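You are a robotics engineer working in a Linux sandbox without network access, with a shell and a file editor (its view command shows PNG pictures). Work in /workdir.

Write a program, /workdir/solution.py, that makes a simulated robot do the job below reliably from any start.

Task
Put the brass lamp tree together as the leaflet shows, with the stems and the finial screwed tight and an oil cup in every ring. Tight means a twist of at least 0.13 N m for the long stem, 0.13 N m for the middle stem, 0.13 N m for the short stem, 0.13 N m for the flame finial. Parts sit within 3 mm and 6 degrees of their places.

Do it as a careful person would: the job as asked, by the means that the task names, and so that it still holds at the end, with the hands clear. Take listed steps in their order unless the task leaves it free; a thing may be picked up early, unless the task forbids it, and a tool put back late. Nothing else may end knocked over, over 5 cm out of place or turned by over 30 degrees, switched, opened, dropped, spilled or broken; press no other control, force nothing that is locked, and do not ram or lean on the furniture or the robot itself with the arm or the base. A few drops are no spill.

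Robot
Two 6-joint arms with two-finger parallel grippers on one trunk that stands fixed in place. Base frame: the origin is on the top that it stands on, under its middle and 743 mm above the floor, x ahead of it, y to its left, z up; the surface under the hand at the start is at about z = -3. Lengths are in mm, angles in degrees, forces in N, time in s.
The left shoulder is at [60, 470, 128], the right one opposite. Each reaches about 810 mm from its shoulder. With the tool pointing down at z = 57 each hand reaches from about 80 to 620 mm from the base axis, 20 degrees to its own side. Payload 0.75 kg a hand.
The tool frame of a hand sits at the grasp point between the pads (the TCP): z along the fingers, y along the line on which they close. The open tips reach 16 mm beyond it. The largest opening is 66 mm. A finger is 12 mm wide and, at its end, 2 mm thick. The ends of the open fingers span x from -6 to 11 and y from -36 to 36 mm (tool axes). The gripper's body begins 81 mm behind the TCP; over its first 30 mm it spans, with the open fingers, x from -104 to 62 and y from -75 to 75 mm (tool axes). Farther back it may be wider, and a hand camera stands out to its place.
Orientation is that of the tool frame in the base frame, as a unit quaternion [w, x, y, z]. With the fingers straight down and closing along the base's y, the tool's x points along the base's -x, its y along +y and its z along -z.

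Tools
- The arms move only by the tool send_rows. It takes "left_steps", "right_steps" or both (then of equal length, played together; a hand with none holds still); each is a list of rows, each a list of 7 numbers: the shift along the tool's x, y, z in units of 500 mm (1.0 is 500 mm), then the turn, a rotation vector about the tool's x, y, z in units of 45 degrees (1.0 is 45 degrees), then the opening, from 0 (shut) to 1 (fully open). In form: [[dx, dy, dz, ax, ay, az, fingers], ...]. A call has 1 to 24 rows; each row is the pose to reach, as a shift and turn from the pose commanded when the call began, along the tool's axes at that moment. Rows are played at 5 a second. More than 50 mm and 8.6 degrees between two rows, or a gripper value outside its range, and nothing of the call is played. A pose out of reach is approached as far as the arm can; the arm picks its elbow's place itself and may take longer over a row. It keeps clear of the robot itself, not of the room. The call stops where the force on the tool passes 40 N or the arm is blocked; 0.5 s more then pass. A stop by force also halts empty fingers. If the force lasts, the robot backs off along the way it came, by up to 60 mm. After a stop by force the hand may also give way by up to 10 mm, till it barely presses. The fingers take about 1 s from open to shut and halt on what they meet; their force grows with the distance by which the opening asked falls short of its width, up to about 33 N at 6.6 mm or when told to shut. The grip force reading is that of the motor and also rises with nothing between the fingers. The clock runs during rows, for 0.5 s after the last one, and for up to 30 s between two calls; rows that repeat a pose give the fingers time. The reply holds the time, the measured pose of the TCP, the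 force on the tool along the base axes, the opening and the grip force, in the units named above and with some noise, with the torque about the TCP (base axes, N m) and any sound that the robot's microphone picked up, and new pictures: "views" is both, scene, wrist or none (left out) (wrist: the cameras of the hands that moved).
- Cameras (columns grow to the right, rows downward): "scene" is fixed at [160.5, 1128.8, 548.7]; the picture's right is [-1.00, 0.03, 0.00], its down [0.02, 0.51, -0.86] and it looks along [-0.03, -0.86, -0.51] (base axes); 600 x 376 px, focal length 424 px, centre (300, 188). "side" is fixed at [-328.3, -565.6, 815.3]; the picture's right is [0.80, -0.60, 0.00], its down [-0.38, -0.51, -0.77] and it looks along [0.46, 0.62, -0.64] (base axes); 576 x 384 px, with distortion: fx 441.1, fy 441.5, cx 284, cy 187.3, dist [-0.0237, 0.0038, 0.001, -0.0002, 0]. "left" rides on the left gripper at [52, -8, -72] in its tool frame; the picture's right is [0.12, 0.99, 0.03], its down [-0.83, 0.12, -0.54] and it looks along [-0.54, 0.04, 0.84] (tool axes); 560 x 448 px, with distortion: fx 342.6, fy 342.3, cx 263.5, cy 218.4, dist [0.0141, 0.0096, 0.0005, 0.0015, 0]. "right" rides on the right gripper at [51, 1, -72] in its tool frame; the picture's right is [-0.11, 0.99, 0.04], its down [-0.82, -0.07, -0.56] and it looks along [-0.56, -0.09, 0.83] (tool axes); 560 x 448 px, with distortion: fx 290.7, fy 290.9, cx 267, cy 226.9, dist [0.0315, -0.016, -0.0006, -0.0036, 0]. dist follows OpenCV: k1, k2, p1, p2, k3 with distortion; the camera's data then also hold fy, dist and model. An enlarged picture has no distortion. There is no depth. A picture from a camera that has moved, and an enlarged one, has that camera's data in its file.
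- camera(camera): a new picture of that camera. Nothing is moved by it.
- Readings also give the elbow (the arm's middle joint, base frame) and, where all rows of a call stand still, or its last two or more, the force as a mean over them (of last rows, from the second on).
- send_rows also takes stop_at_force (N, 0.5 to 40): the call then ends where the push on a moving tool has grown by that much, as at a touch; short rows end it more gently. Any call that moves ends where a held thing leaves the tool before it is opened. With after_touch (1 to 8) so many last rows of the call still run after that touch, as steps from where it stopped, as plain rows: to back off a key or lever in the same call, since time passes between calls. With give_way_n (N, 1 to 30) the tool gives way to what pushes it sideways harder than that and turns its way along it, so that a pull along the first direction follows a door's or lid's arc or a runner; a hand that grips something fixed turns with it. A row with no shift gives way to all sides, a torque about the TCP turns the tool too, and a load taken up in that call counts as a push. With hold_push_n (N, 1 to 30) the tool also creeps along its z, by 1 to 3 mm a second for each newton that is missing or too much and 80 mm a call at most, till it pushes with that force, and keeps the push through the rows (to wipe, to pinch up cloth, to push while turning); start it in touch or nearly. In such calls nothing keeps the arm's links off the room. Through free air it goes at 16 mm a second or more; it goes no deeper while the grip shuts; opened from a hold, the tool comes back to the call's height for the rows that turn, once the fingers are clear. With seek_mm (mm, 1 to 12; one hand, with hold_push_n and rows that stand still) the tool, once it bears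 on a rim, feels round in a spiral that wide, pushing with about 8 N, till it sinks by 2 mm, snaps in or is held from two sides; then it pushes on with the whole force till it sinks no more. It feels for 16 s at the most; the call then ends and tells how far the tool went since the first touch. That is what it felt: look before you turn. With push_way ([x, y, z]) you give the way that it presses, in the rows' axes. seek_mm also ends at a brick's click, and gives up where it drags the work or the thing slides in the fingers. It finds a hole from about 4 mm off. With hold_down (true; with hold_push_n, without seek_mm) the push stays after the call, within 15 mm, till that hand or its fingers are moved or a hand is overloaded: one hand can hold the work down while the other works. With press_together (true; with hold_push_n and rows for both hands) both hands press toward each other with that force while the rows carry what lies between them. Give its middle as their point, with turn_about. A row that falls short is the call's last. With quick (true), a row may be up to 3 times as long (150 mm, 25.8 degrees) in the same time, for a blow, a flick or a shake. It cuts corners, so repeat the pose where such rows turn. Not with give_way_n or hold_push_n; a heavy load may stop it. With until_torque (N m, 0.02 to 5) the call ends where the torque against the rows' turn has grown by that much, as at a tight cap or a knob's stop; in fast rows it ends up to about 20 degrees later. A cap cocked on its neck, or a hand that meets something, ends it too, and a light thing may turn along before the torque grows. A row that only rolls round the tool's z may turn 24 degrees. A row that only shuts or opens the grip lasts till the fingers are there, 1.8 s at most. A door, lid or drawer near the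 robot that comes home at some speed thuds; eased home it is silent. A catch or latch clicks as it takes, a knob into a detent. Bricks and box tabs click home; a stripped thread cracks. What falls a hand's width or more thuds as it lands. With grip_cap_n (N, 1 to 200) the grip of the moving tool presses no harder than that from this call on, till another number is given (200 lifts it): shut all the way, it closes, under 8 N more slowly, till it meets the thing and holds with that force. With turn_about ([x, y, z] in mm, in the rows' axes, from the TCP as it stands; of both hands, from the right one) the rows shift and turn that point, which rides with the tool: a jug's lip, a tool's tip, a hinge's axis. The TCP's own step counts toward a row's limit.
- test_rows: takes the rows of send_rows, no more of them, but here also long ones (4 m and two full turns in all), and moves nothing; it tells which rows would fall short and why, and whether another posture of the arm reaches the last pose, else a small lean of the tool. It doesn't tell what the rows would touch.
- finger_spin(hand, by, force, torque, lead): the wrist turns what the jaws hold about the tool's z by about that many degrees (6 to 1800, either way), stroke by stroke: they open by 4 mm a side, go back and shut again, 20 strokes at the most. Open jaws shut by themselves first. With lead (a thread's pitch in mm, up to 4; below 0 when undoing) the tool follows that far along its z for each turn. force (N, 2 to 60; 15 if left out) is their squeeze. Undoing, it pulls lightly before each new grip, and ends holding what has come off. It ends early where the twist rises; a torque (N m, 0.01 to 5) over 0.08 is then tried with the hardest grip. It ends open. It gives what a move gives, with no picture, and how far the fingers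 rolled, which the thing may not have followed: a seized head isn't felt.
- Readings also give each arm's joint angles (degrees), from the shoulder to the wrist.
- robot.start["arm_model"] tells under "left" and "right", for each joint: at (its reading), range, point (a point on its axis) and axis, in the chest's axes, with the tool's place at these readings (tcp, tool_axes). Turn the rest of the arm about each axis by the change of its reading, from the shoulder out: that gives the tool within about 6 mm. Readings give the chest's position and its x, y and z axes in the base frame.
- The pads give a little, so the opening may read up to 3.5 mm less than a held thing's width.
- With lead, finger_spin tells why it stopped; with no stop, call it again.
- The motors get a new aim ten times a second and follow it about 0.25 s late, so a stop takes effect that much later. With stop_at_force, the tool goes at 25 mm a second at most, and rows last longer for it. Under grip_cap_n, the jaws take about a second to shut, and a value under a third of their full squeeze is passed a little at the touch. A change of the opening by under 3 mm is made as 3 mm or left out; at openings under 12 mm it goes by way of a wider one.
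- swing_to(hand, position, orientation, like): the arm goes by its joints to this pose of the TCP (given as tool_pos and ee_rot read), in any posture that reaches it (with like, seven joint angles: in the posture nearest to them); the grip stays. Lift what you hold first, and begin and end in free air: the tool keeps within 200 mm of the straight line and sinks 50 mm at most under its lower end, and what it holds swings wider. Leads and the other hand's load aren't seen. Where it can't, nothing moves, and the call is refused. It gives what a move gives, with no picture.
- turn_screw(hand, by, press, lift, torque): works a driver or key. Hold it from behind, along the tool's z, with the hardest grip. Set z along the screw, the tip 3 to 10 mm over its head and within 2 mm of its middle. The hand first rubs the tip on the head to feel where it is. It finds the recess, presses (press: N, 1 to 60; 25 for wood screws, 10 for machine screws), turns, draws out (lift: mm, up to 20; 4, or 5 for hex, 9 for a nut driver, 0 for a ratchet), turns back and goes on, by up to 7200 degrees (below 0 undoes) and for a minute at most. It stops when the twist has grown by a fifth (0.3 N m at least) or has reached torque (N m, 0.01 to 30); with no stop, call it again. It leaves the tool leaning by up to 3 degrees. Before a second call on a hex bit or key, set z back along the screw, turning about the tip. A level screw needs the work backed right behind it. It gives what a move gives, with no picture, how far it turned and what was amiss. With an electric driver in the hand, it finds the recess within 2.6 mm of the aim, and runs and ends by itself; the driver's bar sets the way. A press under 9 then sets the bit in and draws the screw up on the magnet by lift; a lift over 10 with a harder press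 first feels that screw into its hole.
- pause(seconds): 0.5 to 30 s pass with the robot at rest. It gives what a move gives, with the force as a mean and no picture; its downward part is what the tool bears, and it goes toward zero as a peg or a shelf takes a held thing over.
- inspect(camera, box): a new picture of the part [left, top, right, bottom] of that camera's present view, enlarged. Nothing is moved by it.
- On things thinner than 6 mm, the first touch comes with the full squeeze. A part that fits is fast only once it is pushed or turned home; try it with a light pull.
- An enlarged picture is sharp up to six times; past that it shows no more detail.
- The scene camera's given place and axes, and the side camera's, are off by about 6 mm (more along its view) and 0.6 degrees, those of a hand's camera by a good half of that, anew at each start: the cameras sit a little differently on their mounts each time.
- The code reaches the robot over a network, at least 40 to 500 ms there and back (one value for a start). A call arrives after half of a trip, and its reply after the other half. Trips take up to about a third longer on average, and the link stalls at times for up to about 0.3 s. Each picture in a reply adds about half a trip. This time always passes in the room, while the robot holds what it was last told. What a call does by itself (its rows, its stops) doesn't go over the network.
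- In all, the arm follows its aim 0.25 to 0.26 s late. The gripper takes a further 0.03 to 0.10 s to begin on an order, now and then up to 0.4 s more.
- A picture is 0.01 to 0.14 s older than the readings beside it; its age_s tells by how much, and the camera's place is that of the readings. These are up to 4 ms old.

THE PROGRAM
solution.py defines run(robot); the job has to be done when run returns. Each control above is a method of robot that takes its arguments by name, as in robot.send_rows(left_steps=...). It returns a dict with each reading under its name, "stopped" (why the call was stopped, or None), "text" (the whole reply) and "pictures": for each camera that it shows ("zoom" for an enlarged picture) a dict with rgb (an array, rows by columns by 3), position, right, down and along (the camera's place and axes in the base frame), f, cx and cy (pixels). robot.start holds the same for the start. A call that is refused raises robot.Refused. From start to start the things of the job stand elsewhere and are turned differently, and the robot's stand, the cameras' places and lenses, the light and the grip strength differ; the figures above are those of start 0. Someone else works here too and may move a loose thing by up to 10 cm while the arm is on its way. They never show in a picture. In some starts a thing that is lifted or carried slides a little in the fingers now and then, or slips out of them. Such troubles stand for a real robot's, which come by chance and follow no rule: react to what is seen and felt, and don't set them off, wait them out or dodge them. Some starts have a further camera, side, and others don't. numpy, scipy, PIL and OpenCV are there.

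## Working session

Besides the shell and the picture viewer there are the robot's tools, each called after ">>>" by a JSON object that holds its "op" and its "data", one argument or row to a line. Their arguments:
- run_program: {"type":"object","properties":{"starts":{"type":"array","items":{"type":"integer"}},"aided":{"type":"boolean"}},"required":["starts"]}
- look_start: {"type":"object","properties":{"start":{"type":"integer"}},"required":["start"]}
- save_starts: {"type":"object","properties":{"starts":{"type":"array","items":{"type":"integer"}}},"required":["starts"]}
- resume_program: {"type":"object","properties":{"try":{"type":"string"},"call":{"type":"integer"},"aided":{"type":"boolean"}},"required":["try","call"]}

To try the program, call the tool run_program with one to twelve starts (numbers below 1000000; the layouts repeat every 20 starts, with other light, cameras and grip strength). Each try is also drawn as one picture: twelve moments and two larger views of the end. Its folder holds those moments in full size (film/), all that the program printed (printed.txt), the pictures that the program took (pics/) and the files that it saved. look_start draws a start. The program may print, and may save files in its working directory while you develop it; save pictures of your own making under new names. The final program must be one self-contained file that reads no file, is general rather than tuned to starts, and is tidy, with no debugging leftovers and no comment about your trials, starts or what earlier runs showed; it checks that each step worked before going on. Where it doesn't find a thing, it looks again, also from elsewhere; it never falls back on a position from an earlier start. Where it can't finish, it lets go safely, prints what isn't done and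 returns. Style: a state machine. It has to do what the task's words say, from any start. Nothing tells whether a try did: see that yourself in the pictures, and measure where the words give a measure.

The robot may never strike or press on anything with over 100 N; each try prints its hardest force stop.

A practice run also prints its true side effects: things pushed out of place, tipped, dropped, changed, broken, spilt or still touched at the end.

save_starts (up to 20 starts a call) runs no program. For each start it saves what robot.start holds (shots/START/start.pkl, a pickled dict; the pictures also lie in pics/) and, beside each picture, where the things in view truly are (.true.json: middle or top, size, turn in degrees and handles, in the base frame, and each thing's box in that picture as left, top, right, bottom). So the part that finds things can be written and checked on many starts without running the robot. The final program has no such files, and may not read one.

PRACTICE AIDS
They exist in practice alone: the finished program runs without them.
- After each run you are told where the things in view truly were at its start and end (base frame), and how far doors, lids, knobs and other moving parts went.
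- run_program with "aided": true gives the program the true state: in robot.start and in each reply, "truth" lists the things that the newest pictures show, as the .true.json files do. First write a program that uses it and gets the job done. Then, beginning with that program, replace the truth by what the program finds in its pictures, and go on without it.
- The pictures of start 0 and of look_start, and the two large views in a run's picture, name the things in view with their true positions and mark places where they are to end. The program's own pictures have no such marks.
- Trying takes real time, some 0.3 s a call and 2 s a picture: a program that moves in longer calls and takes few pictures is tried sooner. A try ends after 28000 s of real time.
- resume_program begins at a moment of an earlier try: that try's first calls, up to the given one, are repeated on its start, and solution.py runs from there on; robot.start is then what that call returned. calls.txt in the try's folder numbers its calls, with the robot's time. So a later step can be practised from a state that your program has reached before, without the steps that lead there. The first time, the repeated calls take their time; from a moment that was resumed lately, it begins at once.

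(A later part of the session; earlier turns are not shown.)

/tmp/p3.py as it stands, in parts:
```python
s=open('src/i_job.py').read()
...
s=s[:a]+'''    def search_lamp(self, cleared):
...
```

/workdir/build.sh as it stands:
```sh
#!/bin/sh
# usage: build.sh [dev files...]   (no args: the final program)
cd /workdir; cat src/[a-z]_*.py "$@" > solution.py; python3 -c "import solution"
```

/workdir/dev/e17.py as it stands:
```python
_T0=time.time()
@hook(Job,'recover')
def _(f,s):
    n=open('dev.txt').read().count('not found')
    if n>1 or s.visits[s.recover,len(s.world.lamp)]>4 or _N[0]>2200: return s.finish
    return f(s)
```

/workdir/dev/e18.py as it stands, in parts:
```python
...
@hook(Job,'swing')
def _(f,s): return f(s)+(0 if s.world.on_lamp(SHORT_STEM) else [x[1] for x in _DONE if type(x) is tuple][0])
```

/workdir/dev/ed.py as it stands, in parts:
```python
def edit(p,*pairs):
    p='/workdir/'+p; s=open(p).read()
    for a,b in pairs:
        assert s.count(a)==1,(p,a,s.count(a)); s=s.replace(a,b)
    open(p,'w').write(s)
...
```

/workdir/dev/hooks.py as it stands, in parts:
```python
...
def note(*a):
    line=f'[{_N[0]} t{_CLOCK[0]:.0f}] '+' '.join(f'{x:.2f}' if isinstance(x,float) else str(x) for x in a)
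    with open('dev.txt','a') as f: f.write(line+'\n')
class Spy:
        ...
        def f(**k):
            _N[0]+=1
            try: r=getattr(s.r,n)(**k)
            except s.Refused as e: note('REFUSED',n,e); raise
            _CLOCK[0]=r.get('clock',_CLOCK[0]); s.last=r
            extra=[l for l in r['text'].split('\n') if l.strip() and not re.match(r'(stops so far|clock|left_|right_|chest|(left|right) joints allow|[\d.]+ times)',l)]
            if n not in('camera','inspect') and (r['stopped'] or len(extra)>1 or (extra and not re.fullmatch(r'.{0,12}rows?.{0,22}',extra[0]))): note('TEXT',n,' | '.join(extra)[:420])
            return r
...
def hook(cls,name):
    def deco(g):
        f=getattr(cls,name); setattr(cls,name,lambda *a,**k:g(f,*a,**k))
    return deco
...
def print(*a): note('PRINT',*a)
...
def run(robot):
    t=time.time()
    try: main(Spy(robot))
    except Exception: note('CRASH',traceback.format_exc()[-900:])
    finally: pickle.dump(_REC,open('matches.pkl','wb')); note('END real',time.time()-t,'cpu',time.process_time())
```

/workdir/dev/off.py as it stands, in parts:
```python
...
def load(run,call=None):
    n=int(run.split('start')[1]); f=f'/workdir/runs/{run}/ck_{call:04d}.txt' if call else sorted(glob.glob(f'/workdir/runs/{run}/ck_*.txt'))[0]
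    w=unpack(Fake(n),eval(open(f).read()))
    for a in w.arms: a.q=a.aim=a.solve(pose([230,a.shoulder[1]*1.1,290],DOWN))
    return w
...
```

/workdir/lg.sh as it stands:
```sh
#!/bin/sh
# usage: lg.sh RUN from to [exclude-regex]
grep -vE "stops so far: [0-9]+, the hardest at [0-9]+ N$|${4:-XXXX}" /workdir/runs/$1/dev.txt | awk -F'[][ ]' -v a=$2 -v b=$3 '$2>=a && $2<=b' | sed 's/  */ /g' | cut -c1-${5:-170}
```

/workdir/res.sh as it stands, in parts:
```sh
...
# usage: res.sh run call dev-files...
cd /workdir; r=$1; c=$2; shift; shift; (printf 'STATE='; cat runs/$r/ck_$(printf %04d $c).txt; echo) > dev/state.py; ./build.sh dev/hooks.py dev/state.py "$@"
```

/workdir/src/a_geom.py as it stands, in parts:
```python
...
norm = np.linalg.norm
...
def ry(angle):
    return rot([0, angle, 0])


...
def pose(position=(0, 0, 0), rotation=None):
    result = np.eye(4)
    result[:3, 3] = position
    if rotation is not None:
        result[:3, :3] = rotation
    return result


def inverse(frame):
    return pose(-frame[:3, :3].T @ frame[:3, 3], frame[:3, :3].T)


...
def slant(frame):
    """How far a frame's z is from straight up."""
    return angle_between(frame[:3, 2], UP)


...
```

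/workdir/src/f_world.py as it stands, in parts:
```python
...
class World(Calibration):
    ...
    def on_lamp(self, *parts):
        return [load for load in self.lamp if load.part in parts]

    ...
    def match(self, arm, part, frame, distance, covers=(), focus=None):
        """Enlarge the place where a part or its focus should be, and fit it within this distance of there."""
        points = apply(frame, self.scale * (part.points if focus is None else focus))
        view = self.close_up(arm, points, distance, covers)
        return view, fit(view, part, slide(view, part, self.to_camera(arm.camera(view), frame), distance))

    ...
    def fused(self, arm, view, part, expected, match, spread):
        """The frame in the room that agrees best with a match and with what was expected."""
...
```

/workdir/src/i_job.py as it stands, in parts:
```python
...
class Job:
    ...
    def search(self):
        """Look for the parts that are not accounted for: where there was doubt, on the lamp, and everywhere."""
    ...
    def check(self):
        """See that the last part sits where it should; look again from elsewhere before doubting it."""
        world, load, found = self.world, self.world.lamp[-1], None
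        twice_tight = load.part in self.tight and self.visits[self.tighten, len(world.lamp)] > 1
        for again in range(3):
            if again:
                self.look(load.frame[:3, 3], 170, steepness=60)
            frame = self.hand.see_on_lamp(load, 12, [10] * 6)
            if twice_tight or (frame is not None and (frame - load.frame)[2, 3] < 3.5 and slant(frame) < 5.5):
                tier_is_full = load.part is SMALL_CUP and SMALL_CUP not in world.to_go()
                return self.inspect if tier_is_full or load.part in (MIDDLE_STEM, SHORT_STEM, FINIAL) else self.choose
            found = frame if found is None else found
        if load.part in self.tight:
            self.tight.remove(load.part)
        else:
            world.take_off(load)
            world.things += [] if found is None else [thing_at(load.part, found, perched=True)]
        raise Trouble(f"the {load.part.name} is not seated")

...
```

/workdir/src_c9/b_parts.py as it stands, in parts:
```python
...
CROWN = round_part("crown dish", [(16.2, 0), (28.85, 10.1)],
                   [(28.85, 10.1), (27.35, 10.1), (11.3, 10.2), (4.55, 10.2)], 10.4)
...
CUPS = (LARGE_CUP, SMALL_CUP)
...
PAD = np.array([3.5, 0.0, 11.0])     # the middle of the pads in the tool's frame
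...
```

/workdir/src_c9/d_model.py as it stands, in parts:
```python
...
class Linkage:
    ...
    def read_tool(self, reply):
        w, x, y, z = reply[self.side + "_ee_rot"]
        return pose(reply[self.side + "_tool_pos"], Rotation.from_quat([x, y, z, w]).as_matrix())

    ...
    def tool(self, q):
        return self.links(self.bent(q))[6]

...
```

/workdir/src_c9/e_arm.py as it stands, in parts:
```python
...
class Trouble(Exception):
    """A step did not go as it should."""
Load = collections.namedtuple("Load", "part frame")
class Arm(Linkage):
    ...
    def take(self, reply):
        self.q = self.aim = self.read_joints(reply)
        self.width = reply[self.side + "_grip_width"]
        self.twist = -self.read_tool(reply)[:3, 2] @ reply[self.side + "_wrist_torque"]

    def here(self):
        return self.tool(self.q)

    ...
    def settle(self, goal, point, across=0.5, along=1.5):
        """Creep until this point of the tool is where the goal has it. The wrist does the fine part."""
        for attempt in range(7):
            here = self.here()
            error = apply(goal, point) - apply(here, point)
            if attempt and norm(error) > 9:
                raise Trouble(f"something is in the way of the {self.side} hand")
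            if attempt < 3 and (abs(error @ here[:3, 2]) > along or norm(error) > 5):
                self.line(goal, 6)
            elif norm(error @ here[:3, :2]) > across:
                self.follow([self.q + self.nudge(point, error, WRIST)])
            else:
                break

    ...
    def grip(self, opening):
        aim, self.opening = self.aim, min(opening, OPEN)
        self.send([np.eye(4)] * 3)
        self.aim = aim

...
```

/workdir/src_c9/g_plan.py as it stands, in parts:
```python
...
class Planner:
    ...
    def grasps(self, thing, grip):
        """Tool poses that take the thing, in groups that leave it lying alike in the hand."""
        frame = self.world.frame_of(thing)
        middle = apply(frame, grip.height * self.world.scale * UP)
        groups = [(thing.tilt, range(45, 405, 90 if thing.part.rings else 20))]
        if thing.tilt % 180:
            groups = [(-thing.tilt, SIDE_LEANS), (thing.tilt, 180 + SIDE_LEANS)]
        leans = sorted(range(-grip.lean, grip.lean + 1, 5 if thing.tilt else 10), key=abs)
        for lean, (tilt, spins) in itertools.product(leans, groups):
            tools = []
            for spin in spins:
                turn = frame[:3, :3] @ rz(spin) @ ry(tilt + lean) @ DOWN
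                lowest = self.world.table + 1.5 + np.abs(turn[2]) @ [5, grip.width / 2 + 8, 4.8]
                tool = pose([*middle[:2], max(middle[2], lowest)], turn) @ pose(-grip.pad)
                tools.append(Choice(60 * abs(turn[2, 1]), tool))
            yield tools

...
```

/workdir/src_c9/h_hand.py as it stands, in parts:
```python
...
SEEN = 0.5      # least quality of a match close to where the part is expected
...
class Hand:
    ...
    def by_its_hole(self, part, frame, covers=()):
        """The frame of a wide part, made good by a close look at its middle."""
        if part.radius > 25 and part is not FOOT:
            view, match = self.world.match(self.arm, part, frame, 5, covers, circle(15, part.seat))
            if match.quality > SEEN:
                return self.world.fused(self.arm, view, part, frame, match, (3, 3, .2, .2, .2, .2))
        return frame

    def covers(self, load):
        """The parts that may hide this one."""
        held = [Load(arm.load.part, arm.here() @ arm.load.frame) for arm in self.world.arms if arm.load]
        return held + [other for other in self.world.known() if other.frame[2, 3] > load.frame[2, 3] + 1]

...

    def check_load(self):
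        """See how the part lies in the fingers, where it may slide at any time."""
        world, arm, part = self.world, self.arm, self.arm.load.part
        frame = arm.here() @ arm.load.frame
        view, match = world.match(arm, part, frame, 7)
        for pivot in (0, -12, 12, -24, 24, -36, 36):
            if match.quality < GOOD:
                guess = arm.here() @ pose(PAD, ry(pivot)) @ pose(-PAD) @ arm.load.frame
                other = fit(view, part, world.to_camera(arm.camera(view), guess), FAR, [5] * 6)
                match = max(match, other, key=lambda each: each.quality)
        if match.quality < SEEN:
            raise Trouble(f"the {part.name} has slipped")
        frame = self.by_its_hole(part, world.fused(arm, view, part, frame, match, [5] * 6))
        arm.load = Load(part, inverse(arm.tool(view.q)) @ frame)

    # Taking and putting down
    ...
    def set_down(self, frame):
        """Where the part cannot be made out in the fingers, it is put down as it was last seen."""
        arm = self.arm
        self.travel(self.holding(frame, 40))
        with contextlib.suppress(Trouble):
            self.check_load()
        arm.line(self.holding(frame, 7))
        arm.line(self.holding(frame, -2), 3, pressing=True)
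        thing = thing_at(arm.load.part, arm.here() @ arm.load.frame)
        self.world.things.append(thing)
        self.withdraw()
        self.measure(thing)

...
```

View /tmp/a.jpg

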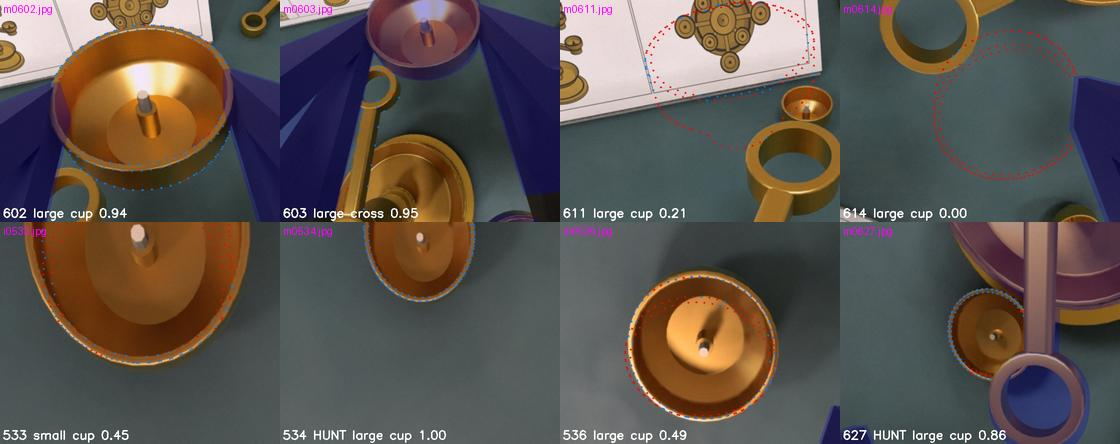

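```bash
cd /workdir && grep -h SLID runs/03[3-8]_start*/dev.txt | python3 -c "
import sys,re,numpy as np
R=[]
for l in sys.stdin:
    m=re.search(r'SLID ([a-z ]+) \[(.*)\]',l); v=np.array(m[2].split(),float); R.append((round(float(np.linalg.norm(v[3:])),1),round(float(np.linalg.norm(v[:3])),1),m[1]))
print(len(R)); print(sorted(R)[::-1][:32])"; ./lg.sh 038_start169 396 500 " move " 150 | grep -E "PRESS|in hand|PICK|PRINT|TEXT|match.*stem" | head -40
```

```text
17
[(38.9, 15.9, 'large cup'), (15.5, 2.8, 'collar'), (14.2, 4.0, 'large cross'), (5.3, 2.8, 'large cross'), (4.8, 6.1, 'finial'), (4.2, 0.8, 'large cup'), (4.0, 6.1, 'long stem'), (2.5, 4.2, 'short stem'), (2.3, 3.2, 'small cup'), (1.8, 3.3, 'long stem'), (1.4, 5.4, 'large cup'), (1.4, 4.3, 'short stem'), (1.4, 3.1, 'large cross'), (1.3, 3.9, 'short stem'), (1.3, 3.1, 'large cross'), (1.1, 3.7, 'large cross'), (0.6, 7.2, 'long stem')]
[399 t691] in hand [ 7.3 -0.2 10.7] axis [-33. 2.1 -46.8] w 29.00
[400 t691] match right long stem 0.81 at [ 306.2 -175.7 62.1] off [ 0.9 0.2 0.3 0.4 -0.2 0. ]
[404 t702] PRESS large cross rise 25.2 [-0.2 -0.1 26.1] -> [ 1.3 1.5 23.7] F [-8.7, -7.9, 10.4]
[408 t706] in hand [ 7.6 0.1 10.6] axis [-33.7 0.2 -46.3] w 29.00
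[409 t706] match right long stem 0.87 at [ 307.1 -175.5 62.3] off [-0.3 0.4 0.9 1.4 -0.3 0. ]
[419 t726] PRESS large cross rise 25.2 [ 0.1 -1. 23.6] -> [ 0.3 0. 22.9] F [-7.8, -7.4, 9.0]
[423 t730] in hand [ 7.6 -0. 10.7] axis [-34.1 -0.2 -46.1] w 29.00
[424 t730] match right long stem 0.92 at [ 306.7 -176. 63.2] off [ 0. 0.8 0.1 1.3 -0.2 0. ]
[432 t747] PRESS large cross rise 25.2 [-0.3 2. 25.6] -> [ 1.6 4. 22.7] F [-8.5, -8.4, 10.0]
[436 t751] in hand [7.8 0.4 9.2] axis [-33.7 -1. -46.4] w 29.00
[437 t751] match right long stem 0.94 at [ 306.6 -175.9 63.2] off [ 0.4 1.2 -0. 2. -0.3 0. ]
[441 t762] PRESS large cross rise 25.2 [-1.9 0.1 25.1] -> [ 0.1 1.2 23.7] F [-8.0, -7.7, 10.5]
[445 t766] in hand [ 7.6 0.3 10.2] axis [-34.1 -1. -46. ] w 29.00
[446 t766] match right long stem 0.90 at [ 306.7 -176.4 63.2] off [ 0.4 1. 0.4 1.3 -0.2 0. ]
[456 t786] PRESS large cross rise 25.2 [ 2.3 -1. 25.3] -> [ 1.9 0.6 22.6] F [-6.0, -8.2, 7.7]
[460 t790] in hand [ 7.6 0.2 10. ] axis [-33.8 -1.7 -46.3] w 29.00
[461 t790] match right long stem 0.92 at [ 306.9 -176.3 63.6] off [ 0.1 1.1 -0.5 1.6 -0.3 0. ]
[471 t810] PRESS large cross rise 25.2 [-0.9 0.2 26.3] -> [ 0.6 2.8 23.2] F [-9.8, -8.2, 9.2]
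[472 t813] PRINT Trouble: the large cross does not go into its place
[477 t820] in hand [7.7 0.1 9.3] axis [-33.2 -1.1 -46.7] w 29.00
[486 t836] match right long stem 0.95 at [ 306.7 -176.5 63.2] off [-0.2 0.7 -1.3 0.1 0.1 -0. ]
[486 t836] PICK right large cross 0 [ 483.4 -254.7 40.5] cost 3.84 leans 0 0 to [ 306.6 -175.9 129.8] FINAL
[500 t860] in hand [ 3.5 0.1 10.7] axis [ -2. -0.7 -57.3] w 29.00
```

```bash
cd /workdir && ./lg.sh 038_start162 425 490 " move " 150 | grep -E "PRESS|PICK|PRINT|TEXT|match|STATE" | head -30; R=runs/038_start162; ls $R/m04[45]*
```

```text
[432 t770] PRESS large cross rise 25.1 [-1.2 0.7 24.9] -> [-0.8 0. 14.9] F [0.4, -1.6, 1.7]
[436 t780] STATE check
[437 t780] match left large cross 0.78 at [210.5 -63.3 123.1] off [-0.2 0.2 0.7 0.2 -0.4 3.5]
[438 t787] PICK right large cup 0 [ 436.3 -417.9 -23.5] cost 6.70 leans 0 0 to [ 169.1 -135. 126.4] FINAL
[440 t791] match right large cup 0.96 at [ 436.3 -417.9 -5.9] off [ 0.2 0.7 1.5 -0.3 -0.2 0. ]
[443 t795] match right large cup 0.98 at [ 436.7 -417.3 -5.9] off [-0. 0.2 1.6 -0.2 -0.2 0. ]
[447 t803] match right large cup 0.96 at [ 434.9 -417.8 37.8] off [ 0.3 -0.6 1.2 0.1 -0.1 -0. ]
[449 t807] match right large cup 0.94 at [ 198. -123.9 169.4] off [0. 0.1 0.1 0.1 0.1 0. ]
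[450 t807] match right large cross 0.47 at [210.5 -63.3 123.1] off [ 3.6 -1.1 0.2 -0.4 1.9 -0. ]
[450 t807] PRINT Trouble: the lamp is not where it was
[450 t807] STATE recover
[454 t817] match right large cup 0.95 at [ 421.7 -104.1 33.4] off [-0.4 0.2 0.4 -0. -0.1 0. ]
[460 t828] match right large cup 0.98 at [418.3 -99.8 -5.9] off [-0.5 0. 0.5 -0.2 0. 0. ]
[460 t828] STATE inspect
[463 t834] match right large cross 0.92 at [210.5 -63.3 123.1] off [-0.4 1.6 2.7 0. -0. 3.3]
[463 t834] STATE search
[463 t834] PICK right large cup 0 [417.8 -99.7 20.2] cost 6.53 leans 0 0 to [283.8 -99.3 126.4] FINAL
[465 t839] match right large cup 0.78 at [417.8 -99.7 -5.9] off [-1. -0.5 0.2 0.3 0.3 -0. ]
[469 t846] match right large cup 0.76 at [ 417.3 -100.1 -5.9] off [-0.4 -0.3 0.1 0.2 0.2 -0. ]
[474 t855] match right large cup 0.84 at [ 416.3 -100.6 38.2] off [ 0.6 0. 1.4 -0.1 0.2 0. ]
[476 t859] match right large cup 0.90 at [279.2 -69.1 170. ] off [-0.3 -0.2 0.5 -0. 0.1 -0. ]
[477 t859] match right large cross 0.87 at [210. -61.7 123.1] off [ 0.5 0.1 2. -0.1 -0.1 0.3]
[487 t880] PRESS large cup rise 11.1 [-1. -1. 10.6] -> [ 0.8 -0. -1.9] F [-1.8, 0.7, 3.1]
[490 t886] STATE check
runs/038_start162/m0440.jpg
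runs/038_start162/m0443.jpg
runs/038_start162/m0447.jpg
runs/038_start162/m0449.jpg
runs/038_start162/m0450.jpg
runs/038_start162/m0454.jpg
```

```bash
cd /workdir && cat > dev/zz.py <<'EOF'
from ed import edit
edit('src/h_hand.py',
('''    def check_load(self):
        """See how the part lies in the fingers, where it may slide at any time."""
        world, arm, part = self.world, self.arm, self.arm.load.part
        frame = arm.here() @ arm.load.frame
''',
'''    def check_load(self, must_show=True):
        """See how the part lies in the fingers, where it may slide at any time."""
        world, arm, (part, before) = self.world, self.arm, self.arm.load
        frame = arm.here() @ before
'''),
("guess = arm.here() @ pose(PAD, ry(pivot)) @ pose(-PAD) @ arm.load.frame", "guess = arm.here() @ pose(PAD, ry(pivot)) @ pose(-PAD) @ before"),
('''        if match.quality < SEEN:
            raise Trouble(f"the {part.name} has slipped")
        frame = self.by_its_hole(part, world.fused(arm, view, part, frame, match, [5] * 6))
        arm.load = Load(part, inverse(arm.tool(view.q)) @ frame)
''',
'''        if match.quality > SEEN:
            frame = self.by_its_hole(part, world.fused(arm, view, part, frame, match, [5] * 6))
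            arm.load = Load(part, inverse(arm.tool(view.q)) @ frame)
        elif must_show:
            raise Trouble(f"the {part.name} has slipped")
        if slant(inverse(before) @ arm.load.frame) > 12:    # the planned move no longer suits the grasp
            raise Trouble(f"the {part.name} has swung round in the fingers")
'''),
('''        with contextlib.suppress(Trouble):
            self.check_load()
''', '''        self.check_load(must_show=False)
'''))
edit('src/i_job.py',
('''        twice_tight = load.part in self.tight and self.visits[self.tighten, len(world.lamp)] > 1
''','''        twice_tight = load.part in self.tight and self.visits[self.tighten, len(world.lamp)] > 1
        leeway = 9 if len(world.on_lamp(*CUPS)) % 2 else 5.5    # an odd cup weighs down its side of the loose cross
'''),
("< 3.5 and slant(frame) < 5.5):", "< 3.5 and slant(frame) < leeway):"))
edit('src/e_arm.py',
('''        self.twist = -self.read_tool(reply)[:3, 2] @ reply[self.side + "_wrist_torque"]
''','''        self.push, self.twist = (-self.read_tool(reply)[:3, 2] @ reply[self.side + name]
                                 for name in ("_contact_force", "_wrist_torque"))
'''),
("if attempt < 3 and (abs(error", "if attempt < 3 and self.push < 18 and (abs(error"))
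edit('src/g_plan.py',
('''        leans = sorted(range(-grip.lean''','''        floor = self.world.table + (2.5 if thing.part is CROWN else 1.5)     # for the fingertips
        leans = sorted(range(-grip.lean'''),
("lowest = self.world.table + 1.5 + np.abs", "lowest = floor + np.abs"))
edit('dev/hooks.py',
("""def _(f,s):
    old=s.arm.load.frame; f(s); l=""","""def _(f,s,**k):
    old=s.arm.load.frame; f(s,**k); l="""))
EOF
(cd dev && python3 zz.py) && ./build.sh dev/hooks.py dev/e17.py && python3 dev/lint.py; awk 'length>120' src/*.py; cat dev/e18.py; python3 dev/slips.py 038 | tail -22 | cut -c1-170
```

```text
undefined top self
undefined top load
_RG=[None]; _DONE=set()
def main(robot):
    _RG[0]=np.random.default_rng(int(robot.start['pictures']['left']['rgb'].sum())); _DONE.add(('bias',_RG[0].choice([0,5,-5]))); Job(robot).run()
@hook(Hand,'put_on')
def _(f,s,target):
    w,arm=s.world,s.arm; n=len(w.lamp); rg=_RG[0]; part=arm.load.part
    if n not in _DONE and rg.random()<(0.08 if part in CUPS else 0.13):
        _DONE.add(n); over=s.holding(target,HOVER+18*(part is DISH)); d=rg.uniform(15,90)
        s.travel(shifted(over,d*unit((arm.here()-over)[:3,3]*[1,1,0]))); note('INJECT',part.name,'d',float(d),(arm.here()@arm.load.frame)[:3,3]); arm.grip(arm.width+10); arm.grip(0); raise Trouble('injected drop')
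    _DONE.add(n); return f(s,target)
@hook(Job,'swing')
def _(f,s): return f(s)+(0 if s.world.on_lamp(SHORT_STEM) else [x[1] for x in _DONE if type(x) is tuple][0])
038 163 #7 457 large cross 0 from [331. 246.] leans 20 20 row 5 backoff [356. 182. 155.] -> ('0', [337.0, 232.0])
038 164 #15 775 small cup 0 from [ 406. -195.] leans 20 20 row 7 backoff [ 395. -207.  108.] -> ('0', [406.0, -195.0])
038 165 #8 463 large cup 0 from [408. 221.] leans 0 0 row 7 backoff [410. 224. 119.] -> ('0', [407.0, 222.0])
038 165 #24 931 small cup 0 from [-39. -75.] leans 20 20 row 7 backoff [-48. -96. 117.] -> ('57.91', [-43.0, -81.0])
038 167 #15 681 small cross 0 from [ 39. 158.] leans 0 0 row 7 backoff [ 43. 160. 107.] -> ('0', [39.0, 160.0])
038 167 #18 749 small cup 0 from [217. 669.] leans 0 0 row 6 backoff [217. 665. 115.] -> ('0', [216.0, 668.0])
038 167 #26 1061 crown dish 0 from [121.  40.] leans 0 0 row 5 backoff [121.  36. 209.] -> ('0', [119.0, 38.0])
038 169 #22 1155 crown dish 0 from [ 404. -417.] leans 0 0 row 8 backoff [ 400. -415.  110.] -> ('0', [401.0, -416.0])
038 169 #24 1205 finial 85.60 from [265. 391.] leans 40 46 row 7 backoff [276. 326.  98.] -> ('115', [233.0, 359.0])
038 176 #4 196 long stem 93.70 from [ 69. 196.] leans 0 0 row 9 backoff [102. 126. 115.] -> ('93.70', [37.0, 189.0])
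038 176 #7 452 large cross 0 from [262. 471.] leans 0 0 row 7 backoff [262. 474. 105.] -> ('0', [260.0, 470.0])
038 176 #12 559 large cup 0 from [  30. -281.] leans 50 50 row 7 backoff [ -15. -279.  101.] -> ('0', [32.0, -282.0])
038 177 #6 429 large cross 0 from [250. 445.] leans 0 0 row 7 backoff [252. 444. 100.] -> ('0', [248.0, 444.0])
```

```bash
cd /workdir && cat > dev/e22.py <<'EOF'
_RG=[None]
def main(robot):
    _RG[0]=np.random.default_rng(int(robot.start['pictures']['left']['rgb'].sum())); Job(robot).run()
@hook(Hand,'check_load')
def _(f,s,**k):
    if _RG[0].random()<0.025 and k.get('must_show',True):
        a=_RG[0].choice([-24,24]); s.arm.load=Load(s.arm.load.part,pose(PAD,ry(a))@pose(-PAD)@s.arm.load.frame); note('PRINT INJECT swing',s.arm.load.part.name,a)
    return f(s,**k)
EOF
./build.sh dev/hooks.py dev/e17.py dev/e22.py
```

```text
(no output)
```

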